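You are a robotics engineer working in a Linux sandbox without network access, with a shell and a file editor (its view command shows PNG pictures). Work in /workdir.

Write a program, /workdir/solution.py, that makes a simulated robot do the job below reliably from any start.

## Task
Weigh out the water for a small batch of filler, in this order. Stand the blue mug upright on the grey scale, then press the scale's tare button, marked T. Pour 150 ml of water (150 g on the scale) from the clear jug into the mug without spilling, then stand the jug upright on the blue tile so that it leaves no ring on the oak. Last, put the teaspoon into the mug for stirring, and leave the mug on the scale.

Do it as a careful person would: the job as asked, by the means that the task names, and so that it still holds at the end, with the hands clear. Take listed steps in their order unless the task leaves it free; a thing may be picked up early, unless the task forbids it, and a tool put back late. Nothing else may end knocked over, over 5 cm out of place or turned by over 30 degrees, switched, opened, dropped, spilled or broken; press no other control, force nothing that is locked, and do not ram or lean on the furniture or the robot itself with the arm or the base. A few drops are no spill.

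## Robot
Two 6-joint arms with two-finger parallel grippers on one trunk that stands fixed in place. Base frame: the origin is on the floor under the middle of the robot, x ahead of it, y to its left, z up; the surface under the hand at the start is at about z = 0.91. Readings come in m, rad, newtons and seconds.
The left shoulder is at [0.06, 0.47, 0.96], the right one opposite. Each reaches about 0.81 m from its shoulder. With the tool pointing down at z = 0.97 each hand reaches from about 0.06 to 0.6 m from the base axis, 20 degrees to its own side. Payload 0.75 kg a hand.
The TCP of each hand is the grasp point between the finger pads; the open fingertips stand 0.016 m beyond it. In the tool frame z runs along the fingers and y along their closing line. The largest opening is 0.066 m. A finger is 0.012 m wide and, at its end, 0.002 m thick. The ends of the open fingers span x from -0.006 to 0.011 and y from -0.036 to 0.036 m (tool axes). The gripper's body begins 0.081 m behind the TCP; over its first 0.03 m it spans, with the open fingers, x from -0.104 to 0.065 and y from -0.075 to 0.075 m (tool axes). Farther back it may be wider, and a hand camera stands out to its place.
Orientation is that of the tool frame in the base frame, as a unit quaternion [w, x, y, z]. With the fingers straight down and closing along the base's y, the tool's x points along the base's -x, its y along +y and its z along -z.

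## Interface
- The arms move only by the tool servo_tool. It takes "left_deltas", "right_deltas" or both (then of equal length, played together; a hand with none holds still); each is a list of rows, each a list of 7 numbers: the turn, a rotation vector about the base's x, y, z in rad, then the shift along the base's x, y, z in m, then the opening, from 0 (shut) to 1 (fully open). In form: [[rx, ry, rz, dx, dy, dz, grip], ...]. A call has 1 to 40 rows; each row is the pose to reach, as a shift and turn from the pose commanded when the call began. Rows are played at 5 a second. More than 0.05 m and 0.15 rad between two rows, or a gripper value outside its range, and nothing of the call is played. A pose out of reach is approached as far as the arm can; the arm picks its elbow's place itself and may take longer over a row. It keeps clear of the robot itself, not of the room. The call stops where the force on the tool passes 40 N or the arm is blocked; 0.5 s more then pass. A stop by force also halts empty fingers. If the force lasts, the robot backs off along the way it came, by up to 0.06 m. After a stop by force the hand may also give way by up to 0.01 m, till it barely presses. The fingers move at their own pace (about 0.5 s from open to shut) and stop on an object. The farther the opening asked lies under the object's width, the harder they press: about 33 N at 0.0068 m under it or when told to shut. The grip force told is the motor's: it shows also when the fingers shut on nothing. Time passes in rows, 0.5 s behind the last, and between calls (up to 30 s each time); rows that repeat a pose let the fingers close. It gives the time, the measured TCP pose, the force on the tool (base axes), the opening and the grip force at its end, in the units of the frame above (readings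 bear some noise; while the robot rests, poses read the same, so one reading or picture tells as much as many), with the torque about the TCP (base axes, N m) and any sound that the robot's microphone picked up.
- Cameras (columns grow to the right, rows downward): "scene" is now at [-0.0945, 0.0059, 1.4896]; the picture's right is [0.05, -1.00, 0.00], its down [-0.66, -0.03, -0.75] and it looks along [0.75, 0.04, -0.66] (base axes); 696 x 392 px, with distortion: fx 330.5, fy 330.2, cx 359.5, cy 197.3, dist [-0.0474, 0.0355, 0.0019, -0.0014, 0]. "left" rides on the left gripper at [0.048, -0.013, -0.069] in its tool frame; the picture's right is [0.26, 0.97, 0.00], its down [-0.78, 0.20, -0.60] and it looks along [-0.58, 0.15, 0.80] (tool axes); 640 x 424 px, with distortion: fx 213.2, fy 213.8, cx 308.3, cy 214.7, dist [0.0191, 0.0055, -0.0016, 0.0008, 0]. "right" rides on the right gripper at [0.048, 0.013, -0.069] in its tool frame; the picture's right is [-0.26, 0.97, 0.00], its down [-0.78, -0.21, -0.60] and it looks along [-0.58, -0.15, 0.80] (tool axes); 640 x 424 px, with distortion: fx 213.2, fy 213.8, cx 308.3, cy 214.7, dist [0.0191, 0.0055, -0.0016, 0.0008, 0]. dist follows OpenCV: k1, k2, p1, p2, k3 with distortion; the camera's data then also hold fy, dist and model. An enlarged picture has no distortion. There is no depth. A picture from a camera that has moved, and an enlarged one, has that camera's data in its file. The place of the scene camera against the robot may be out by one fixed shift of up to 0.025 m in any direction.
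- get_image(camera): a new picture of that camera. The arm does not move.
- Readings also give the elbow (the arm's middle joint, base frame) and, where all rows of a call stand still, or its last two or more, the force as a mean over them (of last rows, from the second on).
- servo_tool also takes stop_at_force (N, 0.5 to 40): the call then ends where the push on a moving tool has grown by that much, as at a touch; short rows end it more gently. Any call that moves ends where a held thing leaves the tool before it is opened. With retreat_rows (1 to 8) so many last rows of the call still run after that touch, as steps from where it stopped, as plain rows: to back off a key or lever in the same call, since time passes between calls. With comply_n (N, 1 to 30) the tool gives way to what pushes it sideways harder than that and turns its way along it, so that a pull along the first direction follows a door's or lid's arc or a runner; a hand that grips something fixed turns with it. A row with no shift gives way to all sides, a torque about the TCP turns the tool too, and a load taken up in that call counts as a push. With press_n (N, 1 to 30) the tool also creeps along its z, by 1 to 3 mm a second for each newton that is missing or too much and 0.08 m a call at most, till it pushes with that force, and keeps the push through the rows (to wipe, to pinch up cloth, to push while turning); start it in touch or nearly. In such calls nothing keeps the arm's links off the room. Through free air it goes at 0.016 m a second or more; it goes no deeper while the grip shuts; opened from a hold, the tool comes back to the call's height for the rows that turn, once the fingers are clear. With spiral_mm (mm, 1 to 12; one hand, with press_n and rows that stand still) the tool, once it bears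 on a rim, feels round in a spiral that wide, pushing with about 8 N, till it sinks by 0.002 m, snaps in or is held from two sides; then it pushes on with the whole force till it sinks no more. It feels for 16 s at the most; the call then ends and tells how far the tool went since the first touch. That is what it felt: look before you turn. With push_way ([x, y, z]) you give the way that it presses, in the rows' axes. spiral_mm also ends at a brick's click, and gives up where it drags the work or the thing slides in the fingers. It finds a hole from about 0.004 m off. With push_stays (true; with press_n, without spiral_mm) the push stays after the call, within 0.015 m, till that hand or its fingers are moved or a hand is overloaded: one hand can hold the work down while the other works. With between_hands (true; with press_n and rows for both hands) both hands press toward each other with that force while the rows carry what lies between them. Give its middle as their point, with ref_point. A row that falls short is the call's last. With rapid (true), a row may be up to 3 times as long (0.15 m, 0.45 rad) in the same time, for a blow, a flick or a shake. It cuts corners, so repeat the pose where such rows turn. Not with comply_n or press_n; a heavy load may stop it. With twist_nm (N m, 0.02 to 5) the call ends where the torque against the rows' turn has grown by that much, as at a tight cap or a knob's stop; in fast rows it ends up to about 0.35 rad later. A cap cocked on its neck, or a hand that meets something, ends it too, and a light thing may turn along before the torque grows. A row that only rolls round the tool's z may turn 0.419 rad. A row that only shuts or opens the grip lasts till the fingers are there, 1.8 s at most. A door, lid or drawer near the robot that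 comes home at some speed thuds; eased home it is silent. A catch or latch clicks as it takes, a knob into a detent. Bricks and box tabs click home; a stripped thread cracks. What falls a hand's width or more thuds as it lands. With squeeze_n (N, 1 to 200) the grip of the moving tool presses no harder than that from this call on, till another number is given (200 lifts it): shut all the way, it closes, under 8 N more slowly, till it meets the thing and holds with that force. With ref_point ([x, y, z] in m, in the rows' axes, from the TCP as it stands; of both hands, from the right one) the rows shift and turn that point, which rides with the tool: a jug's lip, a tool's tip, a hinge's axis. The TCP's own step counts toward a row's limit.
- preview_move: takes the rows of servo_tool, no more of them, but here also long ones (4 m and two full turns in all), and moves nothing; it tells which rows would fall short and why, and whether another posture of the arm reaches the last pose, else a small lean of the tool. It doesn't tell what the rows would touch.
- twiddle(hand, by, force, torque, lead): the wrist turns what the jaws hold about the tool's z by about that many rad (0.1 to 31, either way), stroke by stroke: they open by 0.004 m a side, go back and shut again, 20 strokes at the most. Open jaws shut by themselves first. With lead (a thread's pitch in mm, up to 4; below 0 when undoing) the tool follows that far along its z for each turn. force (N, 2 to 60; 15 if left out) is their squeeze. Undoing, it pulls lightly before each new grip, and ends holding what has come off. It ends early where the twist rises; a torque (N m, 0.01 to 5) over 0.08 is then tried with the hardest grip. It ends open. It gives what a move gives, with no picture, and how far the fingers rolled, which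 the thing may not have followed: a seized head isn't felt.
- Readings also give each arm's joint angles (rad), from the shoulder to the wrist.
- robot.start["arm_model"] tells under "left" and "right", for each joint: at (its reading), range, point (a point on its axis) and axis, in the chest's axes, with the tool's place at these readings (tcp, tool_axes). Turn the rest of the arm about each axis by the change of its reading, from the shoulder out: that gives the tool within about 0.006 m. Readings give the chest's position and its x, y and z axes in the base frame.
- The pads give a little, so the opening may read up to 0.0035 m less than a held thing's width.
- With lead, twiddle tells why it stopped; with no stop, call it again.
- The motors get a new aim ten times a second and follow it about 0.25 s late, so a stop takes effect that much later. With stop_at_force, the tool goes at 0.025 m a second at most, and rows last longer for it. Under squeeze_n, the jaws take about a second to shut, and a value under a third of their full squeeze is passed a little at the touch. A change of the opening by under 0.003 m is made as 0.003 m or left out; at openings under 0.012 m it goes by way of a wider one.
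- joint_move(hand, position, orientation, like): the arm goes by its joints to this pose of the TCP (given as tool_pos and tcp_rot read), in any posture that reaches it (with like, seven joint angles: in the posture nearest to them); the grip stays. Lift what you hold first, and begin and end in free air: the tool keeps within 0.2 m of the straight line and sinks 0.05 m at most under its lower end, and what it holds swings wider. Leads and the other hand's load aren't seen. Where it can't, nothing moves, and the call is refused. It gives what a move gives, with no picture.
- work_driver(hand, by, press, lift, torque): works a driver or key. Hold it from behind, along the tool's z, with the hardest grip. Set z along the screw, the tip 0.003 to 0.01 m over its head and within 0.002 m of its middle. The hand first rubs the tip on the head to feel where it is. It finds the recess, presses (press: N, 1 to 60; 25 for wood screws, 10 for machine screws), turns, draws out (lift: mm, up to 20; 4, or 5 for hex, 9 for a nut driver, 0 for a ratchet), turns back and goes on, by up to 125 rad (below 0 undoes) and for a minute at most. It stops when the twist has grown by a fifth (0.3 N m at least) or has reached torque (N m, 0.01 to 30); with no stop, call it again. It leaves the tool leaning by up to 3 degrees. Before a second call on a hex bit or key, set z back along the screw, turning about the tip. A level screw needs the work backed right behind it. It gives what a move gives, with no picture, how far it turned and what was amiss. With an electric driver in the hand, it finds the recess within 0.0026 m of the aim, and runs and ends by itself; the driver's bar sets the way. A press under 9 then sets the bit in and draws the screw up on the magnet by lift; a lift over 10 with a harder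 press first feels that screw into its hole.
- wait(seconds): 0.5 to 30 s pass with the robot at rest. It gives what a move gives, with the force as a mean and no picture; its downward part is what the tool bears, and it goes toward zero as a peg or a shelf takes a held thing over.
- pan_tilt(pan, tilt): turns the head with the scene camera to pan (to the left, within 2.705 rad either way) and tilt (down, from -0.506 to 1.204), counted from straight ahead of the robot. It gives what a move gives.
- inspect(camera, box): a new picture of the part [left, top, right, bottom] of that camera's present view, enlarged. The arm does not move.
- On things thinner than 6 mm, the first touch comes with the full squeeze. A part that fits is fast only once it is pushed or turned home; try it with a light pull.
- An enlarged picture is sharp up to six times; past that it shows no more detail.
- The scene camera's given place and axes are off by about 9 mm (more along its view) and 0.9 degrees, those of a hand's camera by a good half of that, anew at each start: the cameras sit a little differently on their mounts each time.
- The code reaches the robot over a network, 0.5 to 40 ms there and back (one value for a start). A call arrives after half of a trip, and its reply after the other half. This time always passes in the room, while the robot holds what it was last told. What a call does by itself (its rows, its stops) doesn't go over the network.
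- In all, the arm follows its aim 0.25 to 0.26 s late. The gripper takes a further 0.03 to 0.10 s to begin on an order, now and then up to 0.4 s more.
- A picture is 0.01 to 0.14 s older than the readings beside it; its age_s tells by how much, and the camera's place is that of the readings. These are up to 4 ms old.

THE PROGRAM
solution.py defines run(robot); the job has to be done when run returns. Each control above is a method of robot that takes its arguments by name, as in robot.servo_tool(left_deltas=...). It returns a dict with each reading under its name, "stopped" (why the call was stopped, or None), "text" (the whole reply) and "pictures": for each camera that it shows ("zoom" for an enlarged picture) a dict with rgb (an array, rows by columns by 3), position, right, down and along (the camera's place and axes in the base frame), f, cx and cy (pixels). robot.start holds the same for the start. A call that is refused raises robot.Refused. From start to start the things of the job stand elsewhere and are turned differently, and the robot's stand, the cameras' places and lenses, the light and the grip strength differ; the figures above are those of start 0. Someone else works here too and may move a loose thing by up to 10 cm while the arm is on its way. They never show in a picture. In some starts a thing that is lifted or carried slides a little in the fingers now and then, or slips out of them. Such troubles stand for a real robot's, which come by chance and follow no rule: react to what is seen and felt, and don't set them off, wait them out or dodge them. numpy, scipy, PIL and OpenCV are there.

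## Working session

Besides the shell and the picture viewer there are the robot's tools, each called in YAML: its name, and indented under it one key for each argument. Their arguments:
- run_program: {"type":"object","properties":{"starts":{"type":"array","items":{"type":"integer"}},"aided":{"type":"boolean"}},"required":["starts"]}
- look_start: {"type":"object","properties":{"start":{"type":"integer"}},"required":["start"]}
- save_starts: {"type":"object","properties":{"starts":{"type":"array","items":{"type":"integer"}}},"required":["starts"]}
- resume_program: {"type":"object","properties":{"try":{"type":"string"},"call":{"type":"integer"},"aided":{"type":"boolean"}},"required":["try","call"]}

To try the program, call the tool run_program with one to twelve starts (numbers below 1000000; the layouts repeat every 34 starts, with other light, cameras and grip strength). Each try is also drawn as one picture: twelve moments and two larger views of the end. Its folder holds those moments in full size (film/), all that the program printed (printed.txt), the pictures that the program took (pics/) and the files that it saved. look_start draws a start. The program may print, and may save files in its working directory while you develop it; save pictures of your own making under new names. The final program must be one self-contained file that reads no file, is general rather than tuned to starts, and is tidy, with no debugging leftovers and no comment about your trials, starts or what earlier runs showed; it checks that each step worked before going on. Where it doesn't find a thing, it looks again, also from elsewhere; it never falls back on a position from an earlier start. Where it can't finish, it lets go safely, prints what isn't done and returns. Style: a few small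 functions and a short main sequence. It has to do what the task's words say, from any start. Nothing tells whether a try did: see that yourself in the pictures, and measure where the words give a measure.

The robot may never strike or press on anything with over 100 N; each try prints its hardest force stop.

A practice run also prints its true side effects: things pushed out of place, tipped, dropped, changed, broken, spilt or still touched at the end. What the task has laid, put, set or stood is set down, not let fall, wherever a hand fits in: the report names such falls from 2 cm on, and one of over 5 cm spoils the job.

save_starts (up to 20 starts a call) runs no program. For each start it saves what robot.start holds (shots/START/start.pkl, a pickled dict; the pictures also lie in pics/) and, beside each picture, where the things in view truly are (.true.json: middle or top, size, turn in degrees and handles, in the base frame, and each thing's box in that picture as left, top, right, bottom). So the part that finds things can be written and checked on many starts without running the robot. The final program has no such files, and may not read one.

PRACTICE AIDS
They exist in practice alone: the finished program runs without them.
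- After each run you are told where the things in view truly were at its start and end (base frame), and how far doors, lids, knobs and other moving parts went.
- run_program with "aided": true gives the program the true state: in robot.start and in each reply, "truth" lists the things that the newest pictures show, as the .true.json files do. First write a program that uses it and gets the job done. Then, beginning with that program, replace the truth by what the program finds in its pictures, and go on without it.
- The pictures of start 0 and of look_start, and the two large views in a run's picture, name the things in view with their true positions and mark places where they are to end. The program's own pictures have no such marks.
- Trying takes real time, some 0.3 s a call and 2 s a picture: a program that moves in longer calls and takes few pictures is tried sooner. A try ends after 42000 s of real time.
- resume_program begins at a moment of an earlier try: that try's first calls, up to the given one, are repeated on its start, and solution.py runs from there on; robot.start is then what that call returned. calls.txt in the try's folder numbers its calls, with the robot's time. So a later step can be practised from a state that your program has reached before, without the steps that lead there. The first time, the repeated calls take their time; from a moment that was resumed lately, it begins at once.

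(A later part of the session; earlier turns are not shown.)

```bash
cd /workdir; cat parts/p7.py
```

```text
# ------------------------------------------------------------------------------------- handling

def look_round(arm):
    """Bring a free hand to two views of the table and yield at each."""
    side = np.sign(SHOULDER[arm.side][1])
    ahead = outward(arm, arm.table.things.get('scale', flat(0.55, 0, 0)))
    arm.opening = WIDEST
    for swing in (0.0, 0.5 * side):
        arm.travel(tool(put(flat(*SHOULDER[arm.side][:2], ahead - swing / 2), [0.42, 0, 0.225]), ahead + swing, 1.15), 0.02)
        yield arm.look()


def find(table, name):
    """Bring a thing's place up to date: near the last one, else anywhere, else with the hands' cameras."""
    if name in table.things and table.update(name) or table.search(name, table):
        return
    for arm in table.arms:
        if not arm.load:
            found = any(table.search(name, arm) for _ in look_round(arm))
            arm.park()
            if found:
                return
    raise Trouble(f'the {name} was not found')


def confirm(arm, name):
    """With the hand close to a thing, make sure that it is still where the map has it."""
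    pose = arm.table.things[name]
    views = [arm.table.zoom(hull_of(name, pose, 0.045), name), arm.look()]
    shares = [(view, share) for view in views for share in [match(view, name, pose)] if share is not None]
    faint = shares and np.mean([share for _, share in shares + shares[:1]]) < 0.3
    if faint or any(share < 0.55 and strayed(view, name, pose, share) for view, share in shares[:1]):
        raise Trouble(f'the {name} is no longer where it was')
    return views


def take(arm, name, grasp, opening):
    """Close in on a thing, grip it and lift it."""
    things, pose = arm.table.things, arm.table.things[name] @ grasp
    arm.opening = opening
    arm.travel(hover(pose))
    views = confirm(arm, name)
    if name in HANDLE:
        turned = spin(views, name, things[name], 0.09)
        if abs(gap(things[name], turned)[5]) > 0.25:
            things[name] = turned
            raise Trouble(f'the handle of the {name} points elsewhere')
    arm.follow([backed(pose, 0.035)], 0.01)
    confirm(arm, name)
    if name == 'spoon':
        arm.descend(pose)
        arm.relax()
    else:
        arm.follow([pose], 0.01)
    confirm(arm, name)
    arm.grip(0)
    if not 0.001 < arm.width() < 0.018:
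        arm.grip(opening)
        raise Trouble(f'the {arm.side} hand has missed the {name}')
    arm.home = things.pop(name)
    arm.load, arm.hold = name, inv(arm.pose()) @ arm.home
    arm.follow([shift(z=0.022) @ arm.pose(arm.goal)], 0.008, 0.003)
    arm.track()


def release(arm, opening):
    arm.load = None
    arm.relax()
    arm.grip(opening)
    arm.follow([backed(arm.pose(), 0.075)], 0.01, 0.03)


def set_down(arm, place, support=None, within=None):
    """Stand the load at a place and let go; given a distance within, set it again where it is farther off."""
    table, name = arm.table, arm.load
    arm.travel(shift(z=0.02) @ place @ inv(arm.hold))
    if support:
        confirm(arm, support)
    arm.track()
    for again in (True, True, False):
        arm.descend(place @ inv(arm.hold))
        if not (again and within) or abs((arm.pose() @ arm.hold)[2, 3] - place[2, 3]) > 0.008:
            break
        view = table.zoom(hull_of(name, place, 0.04))
        seen, share = refine(view, name, place, [0.006, 0.006, 0, 0, 0, 0.05], [7, 4, 3, 2, 2])
        if share < 0.4 or size((seen - place)[:2, 3]) < within:
            break
        arm.hold = inv(arm.pose()) @ seen
        arm.relax()
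        arm.follow([shift(z=0.016) @ arm.pose()], 0.008, 0.006)
    table.things[name] = place
    release(arm, 0.036)


def turn_handle(table, name):
    """Lift a vessel by its rim and set it down again with its handle toward the nearer arm."""
    arm = min(table.arms, key=lambda arm: size(table.things[name][:3, 3] - SHOULDER[arm.side]))
    places = handy_places(arm, name)
    change = gap(table.things[name], places[0][0])
    if size(change[:3]) < 0.02 and size(change[3:]) < 0.3:
        return

    def turnings(arm, hold):
        return islice((entry for entry in placings(arm, name, hold, places, 'table') if entry[0] > 0.002), 6)

    plan = top(grips([arm], name, ['rim', 'far rim'], [turnings]))[2]
    if plan:
        take(arm, name, *plan[1:])
        set_down(arm, best(turnings(arm, arm.hold), f'turn the {name}'))
        arm.park()
        find(table, name)


def fetch(table, name, kinds, uses):
    """Get a thing into a hand, held in one of these ways so that it can be put to these uses. Gives the arm."""
    for arm in table.arms:
        if arm.load == name:
            return arm
    find(table, name)
    options = list(grips(table.arms, name, kinds, uses))
    if name in HANDLE and top(options)[0] < 0.01:
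        turn_handle(table, name)
        options = grips(table.arms, name, kinds, uses)
    arm, grasp, opening = best(options, f'take the {name}')
    take(arm, name, grasp, opening)
    return arm


def post_lookout(arm, pose):
    arm.opening = WIDEST
    arm.travel(pose, 0.02)
    arm.look()


def read_scale(table, eyes):
    """The grams on the display, read by the first eye that can; that eye is put first."""
    scale = table.things['scale']
    for eye in list(eyes) * 2:
        share, grams = read_display(eye.zoom(display_corners(scale, 0.012), finest=2500), scale)
        if share > 0.78:
            eyes.sort(key=lambda other: other is not eye)
            return grams
    table.blind = True
    raise Trouble("the scale can't be read")


def weigh(table):
    """Read the scale while both hands are free and parked, by a hand's camera if the head can't."""
    with suppress(Trouble):
        return read_scale(table, [table])
    arm = max(table.arms, key=lambda arm: sum(top(lookouts(arm, arm.other().balls()))[:2]))
    post_lookout(arm, best(lookouts(arm, arm.other().balls()), 'see the display'))
    grams = read_scale(table, [arm])
    arm.park()
    return grams


def trickle(arm, pose_at, tilt, eyes):
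    """Tilt the jug on until the scale is about to show the target, then stop the flow. Gives the steepest tilt."""
    table, rate = arm.table, 0.0
    try:
        while table.grams + rate < TARGET - 0.5:
            lack = TARGET - table.grams - 2.2 * rate
            tilt += np.radians(np.clip(lack / 22, 0.15, 1.4) if lack > 0 else 0)
            if tilt > 1.6:
                raise Trouble('the jug has run dry')
            before = arm.reply['time']
            arm.play([arm.joints_for(pose_at(tilt))])
            if table.grams == 0:
                arm.settle(0.005)
            grams = read_scale(table, eyes)
            rate, table.grams = max(grams - table.grams, 0) / (arm.reply['time'] - before), grams
    finally:
        if arm.load:
            arm.play([arm.joints_for(pose_at(tilt - back)) for back in (0.11, 0.2)])
    return tilt


# ---------------------------------------------------------------------------------------- steps

def survey(table):
    """find the things"""
    for arm in table.arms:
        arm.park()
    table.face()
    for name in ('scale', 'mug', 'jug', 'tile'):
        find(table, name)
        if name in ('scale', 'tile') and table.views:
            table.level()
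    table.search('cup', table)
    table.search('spoon', table)
    for arm in table.arms:
        list(look_round(arm))
        arm.park()


def stand_mug(table):
    """stand the mug on the scale"""
    find(table, 'scale')
    if not stands_on(table, 'mug'):
        arm = fetch(table, 'mug', ['rim', 'handle'], [scale_places])
        set_down(arm, best(scale_places(arm, arm.hold), 'reach the scale'), 'scale')
        arm.park()
    if not stands_on(table, 'mug'):
        raise Trouble('the mug is not on the scale')


def stands_on(table, name):
    find(table, name)
    return lies_on(BASE[name], table.things[BASE[name]], table.things[name][:3, 3], 0.029)


def tare(table):
    """tare the scale"""
    stand_mug(table)
    for push in (2.5, 5, 9):
        arm, pose = best(presses(table.arms, table.things), 'press the tare button')
        arm.opening = 0
        arm.travel(backed(pose, 0.05))
        confirm(arm, 'scale')
        arm.follow([shift(z=0.014) @ pose])
        confirm(arm, 'scale')
        arm.descend(pose, push)
        arm.follow([shift(z=0.02) @ pose, backed(pose, 0.07)], within=0.03)
        arm.park()
        if weigh(table) == 0:
            return
    raise Trouble('the scale does not show zero')


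def pour(table):
    """pour the water"""
    find(table, 'mug')
    arm = fetch(table, 'jug', ['handle'], [pours, tile_places])
    find(table, 'mug')
    way, lip, lookout = best(watched_pours(arm), 'pour')
    eyes, steepest = [table, arm], 0.6

    def pose_at(tilt):
        return pouring(arm, way, lip, tilt) @ inv(arm.hold)

    if lookout is not None:
        post_lookout(arm.other(), lookout)
        eyes.insert(0, arm.other())
    arm.travel(pose_at(0))
    confirm(arm, 'mug')
    arm.track()
    try:
        arm.follow([pose_at(tilt) for tilt in (0.2, 0.4, 0.55)], 0.012)
        for _ in range(4):
            table.grams, table.wet = read_scale(table, eyes), True
            if table.grams >= TARGET - 2:
                break
            arm.track()
            arm.follow([pose_at(max(steepest - 0.1, 0.6))], 0.012, 0.003)
            steepest = trickle(arm, pose_at, max(steepest - 0.06, 0.6), eyes)
            table.robot.wait(seconds=1.5)
    finally:
        if arm.load:
            tilt = np.arccos(min((arm.pose() @ arm.hold)[2, 2], 1))
            arm.follow([pose_at(tilt * k) for k in (0.8, 0.6, 0.4, 0.2, 0)], within=0.01)
    if lookout is not None:
        arm.other().park()
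    if table.grams < TARGET - 5:
        raise Trouble(f'the mug holds only {table.grams} g')


def stand_jug(table):
    """stand the jug on the tile"""
    find(table, 'tile')
    if 'jug' not in table.things or not stands_on(table, 'jug'):
        arm = fetch(table, 'jug', ['handle'], [tile_places])
        set_down(arm, best(tile_places(arm, arm.hold), 'reach the tile'), 'tile', 0.0025)
        arm.park()
    if not stands_on(table, 'jug'):
        raise Trouble('the jug is not on the tile')


def add_spoon(table):
    """put the teaspoon into the mug"""
    if weigh(table) > table.grams + 6:
        return
    find(table, 'mug')
    arm = fetch(table, 'spoon', ['stem'], [dips])
    pose = best(dips(arm, arm.hold), 'reach into the mug')
    bowl = put(pose @ arm.hold, SPOON_BOWL).mean(0)
    arm.travel(shift(z=0.11) @ pose)
    confirm(arm, 'mug')
    arm.track()
    pose = shift(*bowl - put(pose @ arm.hold, SPOON_BOWL).mean(0)) @ pose
    arm.follow([shift(z=0.11) @ pose], 0.01, 0.003)
    arm.follow([pose], 0.008, 0.005)
    release(arm, 0.024)
    arm.park()
    if weigh(table) <= table.grams + 6:
        raise Trouble('the spoon is not in the mug')


def recover(table):
    """Put back what is held, but for a wet jug, clear the hands away and map the table anew."""
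    for arm in table.arms:
        if arm.load and not (arm.load == 'jug' and table.wet):
            arm.follow([shift(z=0.02) @ arm.pose()], 0.01, 0.02)
            arm.track()
            set_down(arm, arm.home)
        elif not arm.load and arm.pose()[2, 3] < TABLE + 0.2:
            arm.opening = max(arm.opening, 0.03)
            release(arm, arm.opening)
        if not arm.load:
            arm.park()
    for name in list(table.things):
        if not table.update(name):
            table.search(name, table)


def let_go(table):
    """let go"""
    table.wet = False
    recover(table)


def attempt(step, table):
    """Try a step a few times; True once it is done."""
    for again in range(8):
        try:
            if again:
                recover(table)
            step(table)
            return True
        except (Trouble, table.robot.Refused) as trouble:
            print(f'Trying to {step.__doc__}: {trouble}.')
    return False


def run(robot):
    table = Table(robot)
    for side in ('left', 'right'):
        Arm(robot, side, table)
    steps = [survey, stand_mug, tare, pour, stand_jug, add_spoon]
    while steps and attempt(steps[0], table):
        del steps[0]
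    if steps:
        if table.wet and stand_jug in steps[1:]:
            attempt(stand_jug, table)
        attempt(let_go, table)
        print('Not done:', '; '.join(step.__doc__ for step in steps))
    else:
        print(f'Done, with {table.grams} g of water in the mug.')
```

```bash
cd /workdir; ls runs/028_start34 runs/028_start34/film | head -60; cat dev/dbg.py; grep -n "" runs/028_start34/log.txt | sed -n 1,400p | cut -c1-220 | sed -n 95,200p
```

```text
runs/028_start34:
calls.txt
ck_let_go.pkl
ck_pour.pkl
ck_stand_mug.pkl
ck_survey.pkl
ck_tare.pkl
film
film.png
log.txt
pics
printed.txt
solution.py
spin_112.pkl
spin_36.pkl

runs/028_start34/film:
00_0s.png
01_27s.png
02_53s.png
03_71s.png
04_101s.png
05_133s.png
06_158s.png
07_191s.png
08_202s.png
09_223s.png
10_237s.png
11_249s.png
import sys; sys.path.insert(0,'/workdir/dev')
import sol, numpy as np, cv2, pickle, time
T0=time.time()
from sol import *
np.set_printoptions(precision=1,suppress=True,linewidth=200)
N={'mug':'mug','scale':'batch scale','jug':'gauging jug','tile':'navy wall tile','spoon':'teaspoon'}
def tpose(t):
    c=np.array(t['centre']); yaw=np.radians(t['yaw']); off={'mug':0.019,'gauging jug':0.023}.get(t['name'],0)
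    return flat(c[0]-off*np.cos(yaw),c[1]-off*np.sin(yaw),yaw,t['foot_top_z'][0])
def truths(robot): return {t['name']:t for t in robot.get_image(camera='scene').get('truth',[])}
def align(things,tr):
    ns=[n for n in('mug','scale','jug','tile') if N[n] in tr]
    A=np.array([things[n][:2,3] for n in ns]); B=np.array([tpose(tr[N[n]])[:2,3] for n in ns])
    a,b=A-A.mean(0),B-B.mean(0); th=np.arctan2((a[:,0]*b[:,1]-a[:,1]*b[:,0]).sum(),(a*b).sum())
    return shift(*B.mean(0))@rot('z',th)@shift(*-A.mean(0))
MID=dict(mug=[.019,0,.0475],jug=[.023,0,.06],spoon=[0,0,.007],scale=[0,0,.009],tile=[0,0,.004])
def compare(robot,A,name,P,tag=''):
    t=truths(robot).get(N[name])
    if t: P=A@P; print('   #',tag,name,'belief-truth',1000*(put(P,MID[name])-t['centre']),'yaw %.0f/%.0f tilt %.1f/%.0f'%(np.degrees(heading(P[:,0])),t['yaw'],np.degrees(np.arccos(min(1,P[2,2]))),t['tilt']))

class Spy:
    """logs all calls into log.txt"""
    def __init__(s,robot,n=0):
        s.r,s.start,s.Refused,s.n,s.f=robot,robot.start,robot.Refused,n,open('log.txt','w',buffering=1)
    def note(s,*a): print('  ',*a,file=s.f)
    def __getattr__(s,m):
        def call(**k):
            r=getattr(s.r,m)(**k); s.n+=1; line='%d %s'%(s.n,m)
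            if 'time' in r: s.t=r['time']; line+=' t%.1f'%r['time']
            if 'camera' in k: line+=' '+k['camera']
            for side in('left','right'):
                if side+'_deltas' in k:
                    line+=' %s n%d p%s F%s w%.1f'%(side[0],len(k[side+'_deltas']),1000*np.array(r[side+'_tool_pos']),np.array(r[side+'_force']),1000*r[side+'_grip_width'])
            if r.get('stopped'): line+=' STOP '+str(r['stopped'])+' '+str([(k,v) for k,v in r.items() if 'sound' in k or 'grip_force' in k])
            for l in r.get('text','').split('\n'):
                if 'sound' in l or 'heard' in l: line+=' | '+l
            print(line,file=s.f); return r
        return call
def checkpoint(tag,table,extra=None):
    r=table.robot; objs=[table]+table.arms
    for o in objs: o.robot=None
    views,table.views=table.views,{k:None for k in table.views}; table.tried=None
    pickle.dump((table,extra,r.n),open('ck_%s.pkl'%tag,'wb')); table.views=views
    for o in objs: o.robot=r
    r.note('CHECKPOINT',tag,r.n)
def restore(path,robot):
    table,extra,n=pickle.load(open(path,'rb')); robot=Spy(robot,n)
    for o in [table]+table.arms: o.robot=robot
    return robot,table,extra
def overlay(view,items,fn,scale=1):
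    im=cv2.resize(view.rgb,None,fx=scale,fy=scale)[...,::-1].copy()
    for (name,pose),c in zip(items,[(0,255,0),(0,0,255),(255,0,255),(0,255,255)]*3):
        e=edges_of(name,pose,view.camera); e=e[e[:,2]<5]
        for p in view.project(e[:,:3]): cv2.circle(im,(int((p[0]+.5)*scale),int((p[1]+.5)*scale)),1,c,-1)
    m=cv2.resize(view.mask,im.shape[1::-1],interpolation=0)>0; im[m]=im[m]*0.6+np.array([0,40,0])
    cv2.imwrite(fn,im)

def instrument(robot,aided=False):
    """wrap sol's functions with notes; returns the Spy"""
    spy=robot if isinstance(robot,Spy) else Spy(robot); S={}
    def wrap(obj,name,show=None,before=False):
        f=getattr(obj,name)
        def g(*a,**k):
            if before: spy.note('>>',name,*[x for x in a if isinstance(x,str)])
            r=f(*a,**k)
            if show: spy.note('--',name,show(r,*a))
            return r
        g.__doc__=f.__doc__; setattr(obj,name,g)
    def xy(P): return '(%.0f %.0f %.0f y%.0f t%.0f)'%(*(1000*P[:3,3]),np.degrees(heading(P[:,0])),np.degrees(np.arccos(min(1,P[2,2]))))
    wrap(sol,'match',lambda r,v,n,p:'%s %s'%(n,r and round(r,2)))
    wrap(sol,'read_display',lambda r,*a:'%.2f %d'%r)
    wrap(sol,'register',lambda r,v,t,p,c:'%s n%d %s'%(list(t) if len(t)==1 else '',r[2],1000*gap(shift(*p),r[0]@shift(*p))))
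    wrap(Table,'search',lambda r,t,n,e:'%s %s'%(n,r and xy(t.things[n])))
    wrap(Table,'update',lambda r,t,n:'%s %s %s'%(n,r,xy(t.things[n])))
    def tr(r,a):
        P=a.pose()@a.hold; o=xy(P)
        if aided and 'A' in S:
            t=truths(spy).get(N[a.load]); P=S['A']@P
            if t: o+=' ERR %s yaw %.0f tilt %.0f'%(1000*(put(P,MID[a.load])-t['centre']),t['yaw'],t['tilt'])
        return o
    wrap(Arm,'track',tr); wrap(Arm,'descend',lambda r,a,p,*_:1000*gap(p,a.pose()))
    for n in('take','set_down','release','recover','turn_handle','trickle','weigh','post_lookout'): wrap(sol,n,None,True)
    sp=sol.spin
    def spin(views,name,pose,*a):
        r=sp(views,name,pose,*a)
        if len(views)>1: pickle.dump((views,name,pose),open('spin_%d.pkl'%spy.n,'wb')); spy.note('-- spin',name,xy(pose),xy(r))
        return r
    sol.spin=spin
    at=sol.attempt
    def attempt(step,table):
        spy.note('== STEP',step.__doc__,'wall %.0f cpu %.0f'%(time.time()-T0,time.process_time()))
        if aided and 'A' not in S and len(table.things)>3: S['A']=align(table.things,truths(spy))
        checkpoint(step.__name__,table); return at(step,table)
    sol.attempt=attempt
    return spy
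def resume(robot,run,tag,aided=False):
    spy,table,_=restore('/workdir/runs/%s/ck_%s.pkl'%(run,tag),robot); instrument(spy,aided)
    steps=[survey,stand_mug,tare,pour,stand_jug,add_spoon]; steps=steps[[s.__name__ for s in steps].index(tag):]
    return table,steps
def picture(path):
    import json
    d=json.load(open(path.replace('.png','.json'))); d=d.get('camera',d) if isinstance(d.get('camera'),dict) else d
    d['rgb']=cv2.imread(path)[...,::-1].copy()
    for k in('position','right','down','along','dist'):
        if k in d: d[k]=np.array(d[k])
    return d
95:   -- register  n70 [-0.3 -0.1  0.3  1.3 -2.4  2.7]
96:55 inspect scene
97:   -- register ['mug'] n52 [  0.2   3.   -1.4  -6.8  29.3 -71.1]
98:   -- register ['mug'] n53 [   0.2    3.    -1.4   10.9 -220.1  -69.3]
99:   -- register ['mug'] n53 [   2.1    2.5   -1.    28.  -440.1  -49.3]
100:56 get_image scene
101:   -- track (540 -25 947 y-174 t2) ERR [-0.  -0.8  0. ] yaw -173 tilt 5
102:57 servo_tool t72.7 r n4 p[477.7 -61.4 994.4] F[12.9 20.  -1.6] w8.4
103:58 servo_tool t73.5 r n1 p[478.2 -61.6 998.9] F[  1.9   1.  -12.4] w8.4
104:59 servo_tool t74.2 r n1 p[ 476.8  -60.5 1006.8] F[ 7.3  8.6 -6.5] w8.4
105:60 servo_tool t75.0 r n1 p[ 475.7  -59.9 1007. ] F[ 6.3  9.8 -7.9] w8.4
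106:61 servo_tool t75.7 r n1 p[ 476.7  -60.4 1008.4] F[-1.3 -2.6 -4.7] w8.4
107:62 servo_tool t76.4 r n1 p[ 476.5  -60.2 1008.3] F[-2.7 -2.5 -5.2] w8.4
108:63 servo_tool t77.1 r n1 p[ 476.3  -60.4 1003. ] F[2.3 4.4 2.1] w8.4
109:64 servo_tool t77.8 r n1 p[475.7 -61.  999.3] F[2.1 3.8 1.5] w8.4
110:65 servo_tool t78.6 r n1 p[475.6 -61.  996.9] F[1.4 3.4 2.5] w8.4
111:66 servo_tool t79.3 r n1 p[475.3 -61.9 993.3] F[1.4 3.6 2.9] w8.4
112:67 servo_tool t80.0 r n1 p[475.7 -62.  991.9] F[4.1 6.6 4.8] w8.4
113:68 servo_tool t80.8 r n1 p[476.1 -61.6 991.7] F[-2.2  1.4  5. ] w8.4
114:   -- descend [ -1.1  -0.7   0.4  10.7 -19.5  12.5]
115:   >> release
116:69 servo_tool t82.0 r n1 p[474.9 -63.  988.7] F[6.2 9.5 1. ] w35.6
117:70 servo_tool t84.1 r n8 p[ 443.5  -68.  1048.1] F[ 1.   0.3 -8.3] w35.6
118:71 servo_tool t92.1 r n37 p[ 284.4 -533.8 1194.8] F[ 8.6 -1.5  6.6] w35.6
119:72 inspect scene
120:   -- match mug 0.64
121:   -- update mug True (541 -24 928 y-171 t0)
122:   == STEP tare the scale wall 130 cpu 12
123:   CHECKPOINT tare 72
124:73 inspect scene
125:   -- match scale 0.94
126:   -- update scale True (555 -23 910 y100 t0)
127:74 inspect scene
128:   -- match mug 0.53
129:   -- update mug True (541 -24 928 y-170 t0)
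130:75 inspect scene
131:   -- match mug 0.53
132:   -- update mug True (541 -24 928 y-171 t0)
133:76 servo_tool t101.2 l n39 p[599.4  46.  981.5] F[-20.9  14.6  -1.9] w0.0
134:77 servo_tool t101.9 l n1 p[600.9  45.5 983.9] F[-5.9  4.4 -7.9] w0.0
135:78 servo_tool t102.6 l n1 p[599.8  44.8 986.6] F[-2.7  1.5 -9.2] w0.0
136:79 servo_tool t103.3 l n1 p[598.8  43.6 996.3] F[ 26.6 -16.8   1.7] w0.0
137:80 servo_tool t104.1 l n1 p[599.2  46.3 991.6] F[ 15.9 -11.    1.5] w0.0
138:81 inspect scene
139:82 get_image left
140:   -- register  n81 [-0.8 -1.2 -3.2  7.5 22.4  8.1]
141:   -- match scale 0.97
142:   -- match scale 0.65
143:83 servo_tool t105.8 l n3 p[609.9  26.7 976.8] F[-23.4  16.5  -2.1] w0.0
144:84 servo_tool t106.5 l n1 p[611.8  25.  963.2] F[-12.6   9.    2.8] w0.0
145:85 servo_tool t107.2 l n1 p[612.1  26.1 956.7] F[-26.3  16.3  -1.6] w0.0
146:86 servo_tool t108.0 l n1 p[611.3  26.3 954.8] F[ 18.3 -12.3   2.6] w0.0
147:87 servo_tool t108.7 l n1 p[614.1  28.4 953.6] F[ 21.4 -13.9  -0.2] w0.0
148:88 servo_tool t109.4 l n1 p[611.8  26.7 953.7] F[-2.5 -0.1 -6.6] w0.0
149:89 inspect scene
150:90 get_image left
151:   -- register  n66 [ -2.5   0.1   1.6   6.1 -16.6   2.9]
152:   -- match scale 0.95
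153:   -- match scale 0.75
154:91 servo_tool t110.6 l n1 p[609.5  26.  950.1] F[ 28.2 -17.   -1. ] w0.0
155:92 servo_tool t111.3 l n1 p[610.   24.9 957.1] F[ 2.4 -1.5 -7.5] w0.0
156:93 servo_tool t112.2 l n1 p[611.4  27.2 961.7] F[ 3.7 -1.7 -8.5] w0.0
157:94 servo_tool t112.9 l n1 p[610.6  27.1 952.9] F[15.1 -9.8  3.3] w0.0
158:95 servo_tool t113.7 l n1 p[610.6  26.7 951.9] F[ 9.9 -6.7  4.1] w0.0
159:96 servo_tool t114.4 l n1 p[610.7  27.5 951.5] F[ 1.5 -2.1  2.9] w0.0
160:97 servo_tool t115.1 l n1 p[609.   27.7 946.2] F[ 16.4 -10.8  10.5] w0.0 | heard: click
161:   -- descend [-1.9  1.3 -0.4 -7.7  4.3  1.5]
162:98 servo_tool t117.0 l n7 p[ 593.3   53.8 1011. ] F[ 23.8 -16.6   1.2] w0.0
163:99 servo_tool t125.2 l n38 p[ 280.6  498.1 1205.8] F[ 9.7  0.5 10.5] w0.0
164:   >> weigh
165:100 inspect scene
166:   -- read_display 0.19 7
167:101 inspect scene
168:   -- read_display 0.24 7
169:   >> post_lookout
170:102 servo_tool t133.3 l n37 p[ 525.4   49.8 1080.7] F[-17.1  16.6  -7. ] w66.1
171:103 get_image left
172:   -- register  n140 [-0.3  0.3  0.6  1.8 -2.3  3.8]
173:104 inspect left
174:   -- read_display 0.94 0
175:105 servo_tool t141.8 l n37 p[ 278.1  497.1 1205.6] F[ 9.9 -0.6 10.3] w66.1
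176:   == STEP pour the water wall 185 cpu 15
177:   CHECKPOINT pour 105
178:106 inspect scene
179:   -- match mug 0.53
180:   -- update mug True (541 -24 928 y-170 t0)
181:107 inspect scene
182:   -- match jug 0.5
183:   -- update jug True (427 217 910 y-171 t0)
184:   >> take jug
185:108 servo_tool t149.5 l n32 p[ 292.9  171.6 1083.9] F[ 0.9 -1.3  8. ] w40.0
186:109 servo_tool t150.2 l n1 p[ 293.7  171.8 1072.9] F[-1.1 -1.5  7.6] w40.0
187:110 servo_tool t150.9 l n1 p[ 292.1  169.7 1069. ] F[-2.3 12.4 -5.3] w40.0
188:111 inspect scene
189:112 get_image left
190:   -- register  n165 [ -1.9  -1.1   0.6  -0.8   1.7 -18.7]
191:   -- match jug 0.46
192:   -- match jug 0.58
193:   -- spin jug (427 217 910 y-171 t0) (427 217 910 y-171 t0)
194:113 servo_tool t153.7 l n7 p[ 344.5  178.4 1023.3] F[-0.9 -3.   6.5] w40.0
195:114 servo_tool t154.4 l n1 p[ 346.   178.8 1022.1] F[-6.7 11.5 -2.9] w40.0
196:115 servo_tool t155.1 l n1 p[ 346.3  177.  1023.9] F[-2.   2.5 -9.1] w40.0
197:116 servo_tool t155.8 l n1 p[ 346.3  176.5 1024.4] F[ -0.3   2.7 -10.3] w40.0
198:117 inspect scene
199:118 get_image left
200:   -- register  n118 [-0.4 -1.1  2.7 12.1 -4.   5.3]
```

```bash
cd /workdir; sed -n 118,140p runs/028_start34/calls.txt | cut -c1-400; cat runs/028_start19/log.txt | cut -c1-200 | tail -120
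```

```text
118 155.9 s get_image
119 157.9 s servo_tool
120 157.9 s inspect
121 157.9 s get_image
122 159.5 s servo_tool
123 160.7 s servo_tool
124 161.4 s servo_tool
125 162.1 s servo_tool
126 162.8 s servo_tool
127 162.8 s get_image
128 163.3 s inspect
129 164.2 s get_image
130 164.2 s inspect
131 172.4 s servo_tool
132 172.4 s get_image
133 177.1 s servo_tool
134 177.9 s servo_tool
135 178.6 s servo_tool
136 179.5 s servo_tool
137 180.3 s servo_tool
138 181.0 s servo_tool
139 181.0 s inspect
140 181.0 s get_image
   >> take spoon
351 servo_tool t325.3 r n17 p[ 339.9 -391.6 1035. ] F[ 0.6 -0.9  7.1] w30.3
352 servo_tool t326.0 r n1 p[ 338.  -391.7 1033.1] F[14.   3.8  3.3] w30.3
353 inspect scene
354 get_image right
   -- register  n54 [ -1.1   0.2  -4.1  24.7   1.2 -14.4]
   -- match spoon 0.86
   -- match spoon 0.61
355 servo_tool t328.8 r n8 p[ 335.4 -377.6  962.9] F[ 1.6 -0.9  8.7] w30.3
356 inspect scene
357 get_image right
   -- register  n46 [-1.4  3.3 -5.4 17.7 -9.9 -9.9]
   -- match spoon 0.78
   -- match spoon 0.63
358 servo_tool t330.8 r n4 p[ 334.5 -372.3  941. ] F[2.2 0.4 7.5] w30.3
359 servo_tool t331.5 r n1 p[ 334.9 -371.6  933.5] F[ 2.5 -1.   8.4] w30.3
360 servo_tool t332.2 r n1 p[ 335.4 -371.4  929.3] F[ 1.8 -0.6  8.8] w30.3
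361 servo_tool t332.9 r n1 p[ 335.3 -371.6  927.9] F[ 1.2 -1.8 19.7] w30.6
362 servo_tool t333.6 r n1 p[ 335.8 -371.7  927.8] F[ 3.6 -2.  33. ] w31.3
   -- descend [  1.    0.2   0.2   0.2 -14.6   2.3]
363 inspect scene
364 get_image right
   -- register  n60 [-0.2  4.8 -4.7 16.3 -7.3 -4.6]
   -- match spoon 0.74
   -- match spoon 0.84
365 servo_tool t335.0 r n1 p[ 334.  -372.3  928. ] F[-4.3 -2.2  1.3] w22.4 STOP stopped in row 1 (right hand): the force on the tool passed its limit at 58 N (the readings are from after the stop); th
   >> recover
366 servo_tool t336.1 l n3 p[ 300.8  536.3 1204.5] F[1.9 0.3 0.2] w36.0
   >> release
367 servo_tool t337.3 r n1 p[ 334.3 -372.1  928.2] F[1.5 1.  0.2] w30.3
368 servo_tool t339.5 r n8 p[ 334.  -381.5 1001.8] F[  0.9   1.6 -11.8] w30.3
369 servo_tool t343.2 r n16 p[ 321.4 -495.1 1193.6] F[  1.8   1.2 -10.9] w30.3
370 inspect scene
   -- match scale 0.74
   -- update scale True (520 -193 910 y-104 t0)
371 inspect scene
   -- match tile None
   -- update tile True (631 -18 910 y172 t0)
372 inspect scene
   -- match cup 0.85
   -- update cup True (710 -328 910 y159 t0)
373 inspect scene
   -- match spoon 0.82
   -- update spoon True (310 -376 910 y97 t0)
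374 inspect scene
   -- match mug 0.59
   -- update mug True (509 -146 928 y106 t0)
375 inspect scene
   -- match jug 0.72
   -- update jug True (620 -20 918 y139 t0)
   >> weigh
376 inspect scene
   -- read_display 0.93 149
377 inspect scene
   -- match mug 0.58
   -- update mug True (509 -146 928 y106 t0)
378 inspect scene
   -- match spoon 0.79
   -- update spoon True (310 -376 910 y96 t0)
   >> take spoon
379 servo_tool t348.6 r n17 p[ 333.5 -390.  1033.3] F[ 1.1 -1.   8.1] w30.3
380 inspect scene
381 get_image right
   -- register  n55 [-0.1 -2.4 -3.5 28.1  1.8 -7. ]
   -- match spoon 0.88
   -- match spoon 0.54
382 servo_tool t351.4 r n8 p[ 333.6 -373.4  961. ] F[ 1.7 -1.   8.7] w30.3
383 servo_tool t352.1 r n1 p[ 333.4 -375.1  959.8] F[2.1 1.5 5.2] w30.3
384 inspect scene
385 get_image right
   -- register  n40 [ -0.6   1.8  -1.9  -3.5 -11.9   0.2]
   -- match spoon 0.82
   -- match spoon 0.6
386 servo_tool t354.1 r n4 p[ 331.9 -371.4  940.8] F[ 2.  -0.4  8. ] w30.3
387 servo_tool t354.9 r n1 p[ 331.3 -371.7  932.8] F[ 2.2 -0.5  8.1] w30.3
388 servo_tool t355.6 r n1 p[ 332.  -371.2  928.8] F[ 2.7 -0.3  8.5] w30.3
389 servo_tool t356.3 r n1 p[ 332.5 -371.1  927.8] F[ 1.7 -1.8 19.3] w30.9
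   -- descend [-0.8 -0.9  1.5 -2.4  1.7  0.7]
390 inspect scene
391 get_image right
   -- register  n56 [ 0.4 -0.1 -2.6 23.6  5.1 -4. ]
   -- match spoon 0.75
   -- match spoon 0.79
392 servo_tool t358.2 r n1 p[ 331.  -371.1  927.6] F[ 1.6 -0.5  0.6] w6.1
393 servo_tool t359.3 r n3 p[ 332.2 -373.5  948.8] F[  0.9   1.2 -11.5] w6.1
394 get_image right
   -- register  n23 [-1.1  3.8  2.2  1.9  3.2 -0. ]
395 inspect scene
   -- register ['spoon'] n34 [ -2.    3.1   1.3  89.6 138.3  47.8]
   -- register ['spoon'] n41 [ -0.6  -3.9  -1.2 178.2 -19.1 -63.6]
   -- register ['spoon'] n40 [ -0.5  -4.5  -1.9 423.  -10.  -64.4]
396 get_image scene
   -- track (314 -383 928 y93 t5) ERR [ 2.3 -7.3 -4.2] yaw 96 tilt 4
397 servo_tool t368.9 r n40 p[ 493.4 -150.5 1111.8] F[-14.1  -9.   -2.8] w6.1
398 servo_tool t371.6 r n11 p[ 517.6 -126.7 1147.1] F[-14.4  -9.3  -2.2] w6.1
399 servo_tool t372.4 r n1 p[ 517.8 -126.9 1143. ] F[18.7  7.6  0.6] w6.1
400 servo_tool t373.1 r n1 p[ 514.7 -128.  1150.7] F[17.   7.9  1.7] w6.1
401 inspect scene
402 get_image right
   -- register  n9 [-1.8 -0.2  2.8 -8.5  3.4  2.9]
   -- match mug 0.59
   -- match mug None
403 get_image right
   -- register  n9 [-1.2 -1.3  1.3  3.4  4.7  6.5]
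404 inspect scene
   -- register ['spoon'] n55 [  0.5  -1.7   3.5 -81.7   6.8  58.6]
   -- register ['spoon'] n52 [   0.4   -1.8    3.8  110.5 -151.7   75.2]
   -- register ['spoon'] n45 [   3.1    1.2    3.1  271.1 -285.4  115.3]
405 get_image scene
   -- track (513 -143 1125 y-97 t86) ERR [ 1.6 -2.8 -0.9] yaw -92 tilt 86
406 servo_tool t375.6 r n1 p[ 511.7 -122.  1154.8] F[-12.2  -9.4  -1. ] w6.1
407 servo_tool t376.4 r n1 p[ 514.  -119.4 1150.3] F[-13.6 -10.1  -0.6] w6.1
408 servo_tool t379.9 r n14 p[ 512.1 -119.4 1032.6] F[2.1 3.7 6.9] w6.1
   >> release
409 servo_tool t381.2 r n1 p[ 512.4 -120.2 1031.7] F[ 0.1 -2.  -0.9] w24.1
410 servo_tool t383.3 r n8 p[ 484.6 -155.6 1085.7] F[14.5  9.5 -2.6] w24.1
411 servo_tool t390.2 r n32 p[ 323.2 -480.  1196.1] F[ 3.8  1.9 -7.8] w24.1
   >> weigh
412 inspect scene
   -- read_display 0.93 174
```

```bash
cd /workdir; grep -n "STOP" runs/028_start19/log.txt | cut -c1-300; grep -n -B14 -A3 "STOP" runs/028_start19/log.txt | head -40 | cut -c1-200; sed -n 200,262p runs/028_start34/log.txt | cut -c1-200
```

```text
582:337 servo_tool t311.7 r n1 p[ 334.9 -378.4  927.6] F[ 0.9 -0.6  6. ] w17.0 STOP stopped in row 1 (right hand): the force on the tool passed its limit at 42 N (the readings are from after the stop); the commanded pose is now the measured one [('left_grip_force', 0.0), ('right_grip_force', 0.0)]
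641:365 servo_tool t335.0 r n1 p[ 334.  -372.3  928. ] F[-4.3 -2.2  1.3] w22.4 STOP stopped in row 1 (right hand): the force on the tool passed its limit at 58 N (the readings are from after the stop); the commanded pose is now the measured one [('left_grip_force', 0.1), ('right_grip_force', 0.3)]
568-   -- register  n46 [  0.7   2.8   1.7 -20.8  -2.8   1.2]
569-   -- match spoon 0.82
570-   -- match spoon 0.63
571-330 servo_tool t307.5 r n4 p[ 335.2 -379.7  942.3] F[ 2.5 -0.4  8.4] w29.9
572-331 servo_tool t308.2 r n1 p[ 334.5 -378.4  934.3] F[ 2.1 -0.2  7.8] w29.9
573-332 servo_tool t308.9 r n1 p[ 336.  -378.4  929.8] F[1.9 0.2 7.6] w29.9
574-333 servo_tool t309.6 r n1 p[ 335.9 -378.4  927.6] F[ 4.4  0.6 16.7] w29.6
575-334 servo_tool t310.4 r n1 p[ 336.2 -378.5  927.4] F[ 0.1 -1.2 28.6] w29.2
576-   -- descend [-0.4  0.9 -1.3  9.1  0.8  5. ]
577-335 inspect scene
578-336 get_image right
579-   -- register  n57 [  0.1  14.2  -5.2  -1.7 -21.8  10.7]
580-   -- match spoon 0.77
581-   -- match spoon 0.81
582:337 servo_tool t311.7 r n1 p[ 334.9 -378.4  927.6] F[ 0.9 -0.6  6. ] w17.0 STOP stopped in row 1 (right hand): the force on the tool passed its limit at 42 N (the readings are from after the stop)
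583-   >> recover
584-338 servo_tool t312.8 l n3 p[ 300.   535.9 1203.5] F[-5.3  0.5 -8.9] w36.0
585-   >> release
--
627-   -- register  n46 [-1.4  3.3 -5.4 17.7 -9.9 -9.9]
628-   -- match spoon 0.78
629-   -- match spoon 0.63
630-358 servo_tool t330.8 r n4 p[ 334.5 -372.3  941. ] F[2.2 0.4 7.5] w30.3
631-359 servo_tool t331.5 r n1 p[ 334.9 -371.6  933.5] F[ 2.5 -1.   8.4] w30.3
632-360 servo_tool t332.2 r n1 p[ 335.4 -371.4  929.3] F[ 1.8 -0.6  8.8] w30.3
633-361 servo_tool t332.9 r n1 p[ 335.3 -371.6  927.9] F[ 1.2 -1.8 19.7] w30.6
634-362 servo_tool t333.6 r n1 p[ 335.8 -371.7  927.8] F[ 3.6 -2.  33. ] w31.3
635-   -- descend [  1.    0.2   0.2   0.2 -14.6   2.3]
636-363 inspect scene
637-364 get_image right
638-   -- register  n60 [-0.2  4.8 -4.7 16.3 -7.3 -4.6]
639-   -- match spoon 0.74
640-   -- match spoon 0.84
641:365 servo_tool t335.0 r n1 p[ 334.  -372.3  928. ] F[-4.3 -2.2  1.3] w22.4 STOP stopped in row 1 (right hand): the force on the tool passed its limit at 58 N (the readings are from after the stop)
642-   >> recover
643-366 servo_tool t336.1 l n3 p[ 300.8  536.3 1204.5] F[1.9 0.3 0.2] w36.0
644-   >> release
   -- register  n118 [-0.4 -1.1  2.7 12.1 -4.   5.3]
   -- match jug None
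   -- match jug 0.48
119 servo_tool t157.9 l n4 p[359.5 178.8 996.2] F[-0.1 -2.4  7.2] w40.0
120 inspect scene
121 get_image left
   -- register  n93 [-1.1  0.4 -1.5 -2.1 -5.7 -2.3]
   -- match jug None
   -- match jug 0.53
122 servo_tool t159.5 l n1 p[359.8 178.4 994.7] F[-3.1  3.5  4.2] w4.8
123 servo_tool t160.7 l n3 p[ 361.4  178.2 1021.8] F[ -0.1   0.5 -14.1] w4.8
124 servo_tool t161.4 l n1 p[ 361.   177.9 1023.2] F[-4.  10.8 -9.1] w4.8
125 servo_tool t162.1 l n1 p[ 360.6  178.9 1021.5] F[ 1.3 -2.6  5.3] w4.8
126 servo_tool t162.8 l n1 p[ 360.3  178.8 1017.7] F[-0.7  2.8  0.1] w4.8
127 get_image left
   -- register  n92 [-3.7 -3.1 -0.8 -8.2  7.6 19. ]
128 inspect scene
   -- register ['jug'] n61 [ -3.2   0.7   1.3 -25.3  43.2 -20. ]
   -- register ['jug'] n52 [  -1.     1.1    3.5    2.2 -160.1  -19.4]
   -- register ['jug'] n48 [   0.9    0.6    5.4   44.6 -367.3  -14.6]
129 get_image scene
   -- track (422 216 932 y-172 t3) ERR [-4.6 -0.1  0.9] yaw -171 tilt 0
130 inspect scene
   -- match mug 0.55
   -- update mug True (541 -24 928 y-171 t0)
   >> post_lookout
131 servo_tool t172.4 r n32 p[ 584.2 -178.9 1040.8] F[-10.9  -4.1   0.1] w66.1
132 get_image right
   -- register  n101 [-1.5 -0.4  3.9  1.8 -6.7 -8. ]
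133 servo_tool t177.1 l n18 p[ 566.7   54.3 1052.9] F[-21.6  16.6  -3.6] w8.4
134 servo_tool t177.9 l n1 p[ 565.7   52.9 1050.9] F[-19.3  16.2  -1. ] w8.4
135 servo_tool t178.6 l n1 p[ 564.4   50.8 1050.1] F[13.6 -9.1 13.4] w8.4
136 servo_tool t179.5 l n1 p[ 563.9   50.6 1050. ] F[11.1 -7.1 10.4] w8.4
137 servo_tool t180.3 l n1 p[ 563.1   51.7 1050.2] F[ 13.7 -11.1  13.6] w8.4
138 servo_tool t181.0 l n1 p[ 563.4   54.9 1050.5] F[-0.1 -0.7 10. ] w8.4
139 inspect scene
140 get_image left
   -- register  n33 [ -4.4   3.2  -0.7 -16.9   0.1  -2.1]
   -- match mug 0.56
   -- match mug 0.56
141 get_image left
   -- register  n31 [ -5.5   5.8   0.3 -11.9  -0.8  -2.7]
142 inspect scene
   -- register ['jug'] n0 [ -4.    0.8  -3.6 177.9  18.5  -5.7]
   -- register ['jug'] n44 [ -1.9  -0.5  -7.9 217.4 105.5 -20.1]
   -- register ['jug'] n0 [ -3.2  -0.4  -6.7  45.8 -88.2 -43.6]
143 get_image scene
   -- track (587 79 949 y135 t27) ERR [ 10.5 -11.6  22.2] yaw 136 tilt 58
144 servo_tool t186.8 l n28 p[ 543.3   38.7 1043.9] F[ 0.   3.6 -9.1] w7.3
145 servo_tool t187.6 l n31 p[ 542.8   35.5 1050.8] F[ 3.2 -0.6 -9.6] w7.3
   >> recover
146 servo_tool t188.8 l n3 p[ 543.8   30.1 1100.6] F[  1.9   0.  -11.3] w7.3
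147 servo_tool t189.7 l n2 p[ 541.6   36.4 1073.2] F[ 13.2 -10.3  -4.4] w7.3
148 get_image left
   -- register  n34 [ -5.5   3.7  -0.   -7.4 -16.6  -5.2]
149 inspect scene
   -- register ['jug'] n36 [  0.6   0.6  -4.4  58.4 -48.4 -61.1]
   -- register ['jug'] n39 [ -1.2   2.4  -2.1 194.1 115.2  71. ]
   -- register ['jug'] n54 [ -1.    4.9  -3.  211.9 226.9 199.3]
150 get_image scene
   -- track (581 116 996 y155 t58) ERR [-12.9   0.1  11.1] yaw 158 tilt 58
   >> set_down
   >> recover
```

View /workdir/runs/028_start34/film.png

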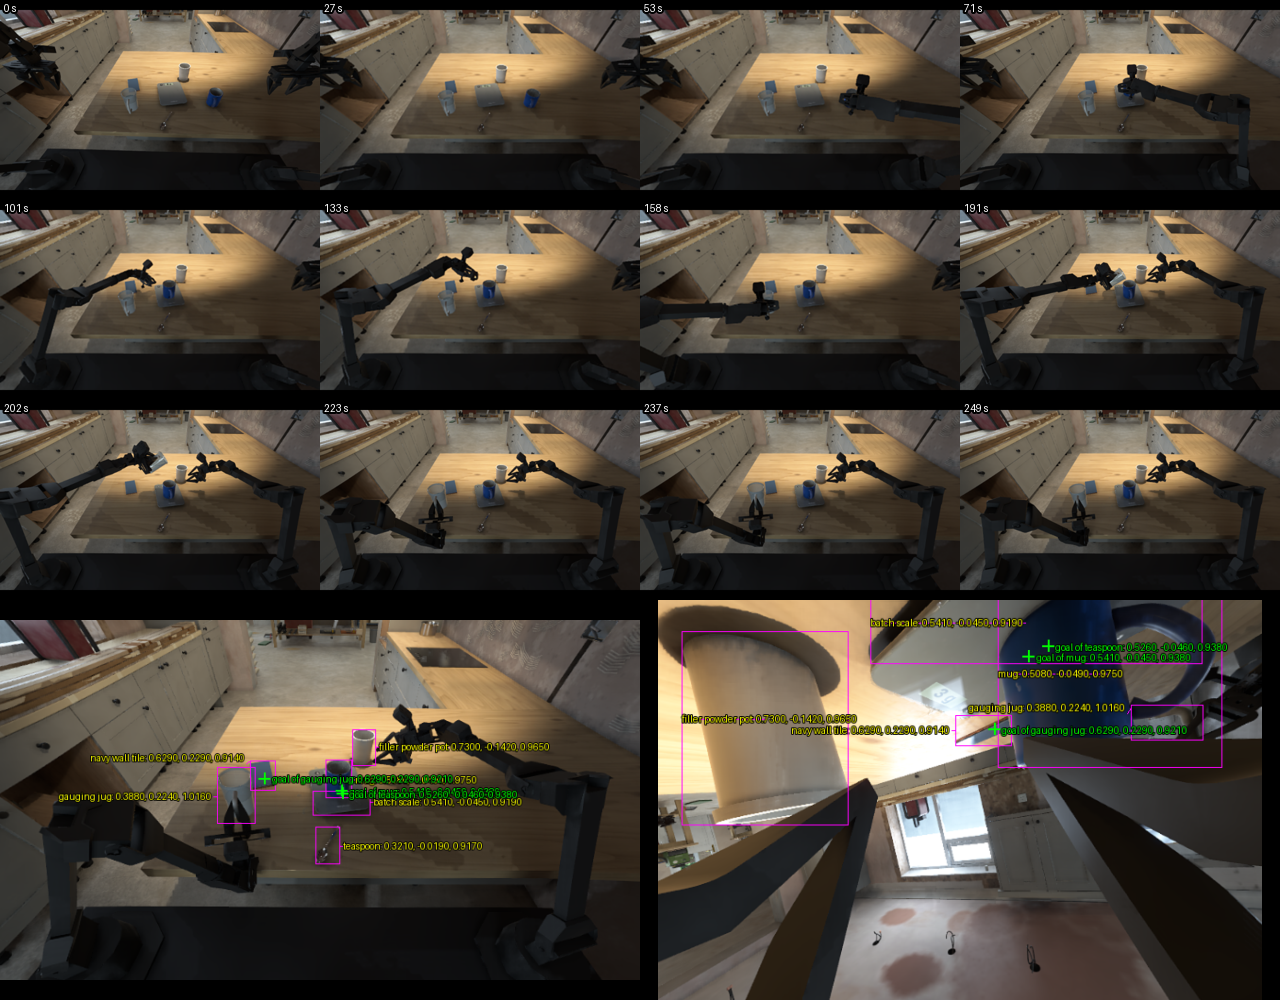

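```bash
cd /workdir; cat dev/t38.py; python dev/t38.py runs/022* runs/024* runs/027* runs/028* 2>&1 | cut -c1-220
```

```text
import sys; sys.path.insert(0,'/workdir/dev')
import dbg, pickle, glob
from sol import *
for f in sys.argv[1:]:
    t,_,n=pickle.load(open(f+'/ck_stand_jug.pkl','rb')); a=[a for a in t.arms if a.load][0]
    g=inv(a.hold); print(f,'tip',1000*(g@TIP)[:3,3],'tcp',1000*g[:3,3],'pitch %.0f'%np.degrees(np.arcsin(-g[2,2])),'w%.1f'%(1000*a.width()))
runs/022_start0 tip [46.3  1.1 72.5] tcp [56.7  0.1 84.9] pitch 41 w4.8
runs/022_start10 tip [41.9  1.7 74. ] tcp [54.   2.2 84.8] pitch 33 w4.9
runs/022_start3 tip [44.6 -0.5 65.4] tcp [55.2  0.6 77.6] pitch 40 w4.9
Traceback (most recent call last):
  File "/workdir/dev/t38.py", line 5, in <module>
    t,_,n=pickle.load(open(f+'/ck_stand_jug.pkl','rb')); a=[a for a in t.arms if a.load][0]
                      ~~~~^^^^^^^^^^^^^^^^^^^^^^^^^^^^
FileNotFoundError: [Errno 2] No such file or directory: 'runs/024_start1/ck_stand_jug.pkl'
```

```bash
cd /workdir; ls runs/028_start34/pics | sed -n 1,400p | grep png | tr '\n' ' '; cat runs/028_start34/printed.txt
```

```text
000_left.png 000_right.png 000_scene.png 005_scene.png 006_zoom.png 007_zoom.png 008_zoom.png 009_zoom.png 010_zoom.png 011_zoom.png 012_zoom.png 013_zoom.png 014_zoom.png 015_zoom.png 016_zoom.png 017_zoom.png 018_zoom.png 019_zoom.png 022_left.png 024_left.png 029_right.png 031_right.png 034_scene.png 035_zoom.png 036_zoom.png 037_zoom.png 041_zoom.png 042_right.png 044_zoom.png 045_right.png 049_zoom.png 050_right.png 054_right.png 055_zoom.png 056_scene.png 060_zoom.png 061_right.png 062_right.png 063_zoom.png 064_scene.png 083_zoom.png 084_zoom.png 085_zoom.png 086_zoom.png 093_zoom.png 094_left.png 102_zoom.png 103_left.png 115_zoom.png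 116_zoom.png 119_left.png 120_zoom.png 123_zoom.png 124_zoom.png 129_zoom.png 130_left.png 135_zoom.png 136_left.png 139_zoom.png 140_left.png 146_left.png 147_zoom.png 148_scene.png 149_zoom.png 151_right.png 159_zoom.png 160_left.png 161_left.png 162_zoom.png 163_scene.png 168_left.png 169_zoom.png 170_scene.png 172_left.png 173_zoom.png 174_scene.png 176_left.png 177_zoom.png 178_scene.png 180_left.png 181_zoom.png 182_scene.png 185_left.png 186_zoom.png 187_scene.png 189_left.png 190_zoom.png 191_scene.png 196_left.png 197_zoom.png 198_scene.png 203_left.png 204_zoom.png 205_scene.png 208_left.png 209_zoom.png 210_scene.png 213_left.png 214_zoom.png 215_scene.png 218_left.png 219_zoom.png 220_scene.png 223_left.png 224_zoom.png 225_scene.png 228_left.png 229_zoom.png 230_scene.png 233_left.png 234_zoom.png 235_scene.png 238_left.png 239_zoom.png 240_scene.png Trying to pour the water: the left arm was out of reach.
Trying to pour the water: the left arm has no clear way.
Trying to pour the water: the left arm has no clear way.
Trying to pour the water: the left arm has no clear way.
Trying to pour the water: the left arm has no clear way.
Trying to pour the water: the left arm has no clear way.
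Trying to pour the water: the left arm was out of reach.
Trying to pour the water: the left arm was stopped in row 4 (left hand): the arm was blocked (hand on something outside); the commanded pose is now the measured one.
Trying to let go: the left arm was stopped in row 5 (left hand): the arm was blocked; the commanded pose is now the measured one.
Trying to let go: the left arm was stopped in row 4 (left hand): the arm was blocked (hand on something outside); the commanded pose is now the measured one.
Trying to let go: the left arm was stopped in row 4 (left hand): the arm was blocked (hand on something outside); the commanded pose is now the measured one.
Trying to let go: the left arm was stopped in row 4 (left hand): the arm was blocked; the commanded pose is now the measured one.
Trying to let go: the left arm was stopped in row 4 (left hand): the arm was blocked (hand on something outside); the commanded pose is now the measured one.
Trying to let go: the left arm was stopped in row 4 (left hand): the arm was blocked; the commanded pose is now the measured one.
Trying to let go: the left arm was stopped in row 4 (left hand): the arm was blocked (hand on something outside); the commanded pose is now the measured one.
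Trying to let go: the left arm was stopped in row 4 (left hand): the arm was blocked; the commanded pose is now the measured one.
Not done: pour the water; stand the jug on the tile; put the teaspoon into the mug
```

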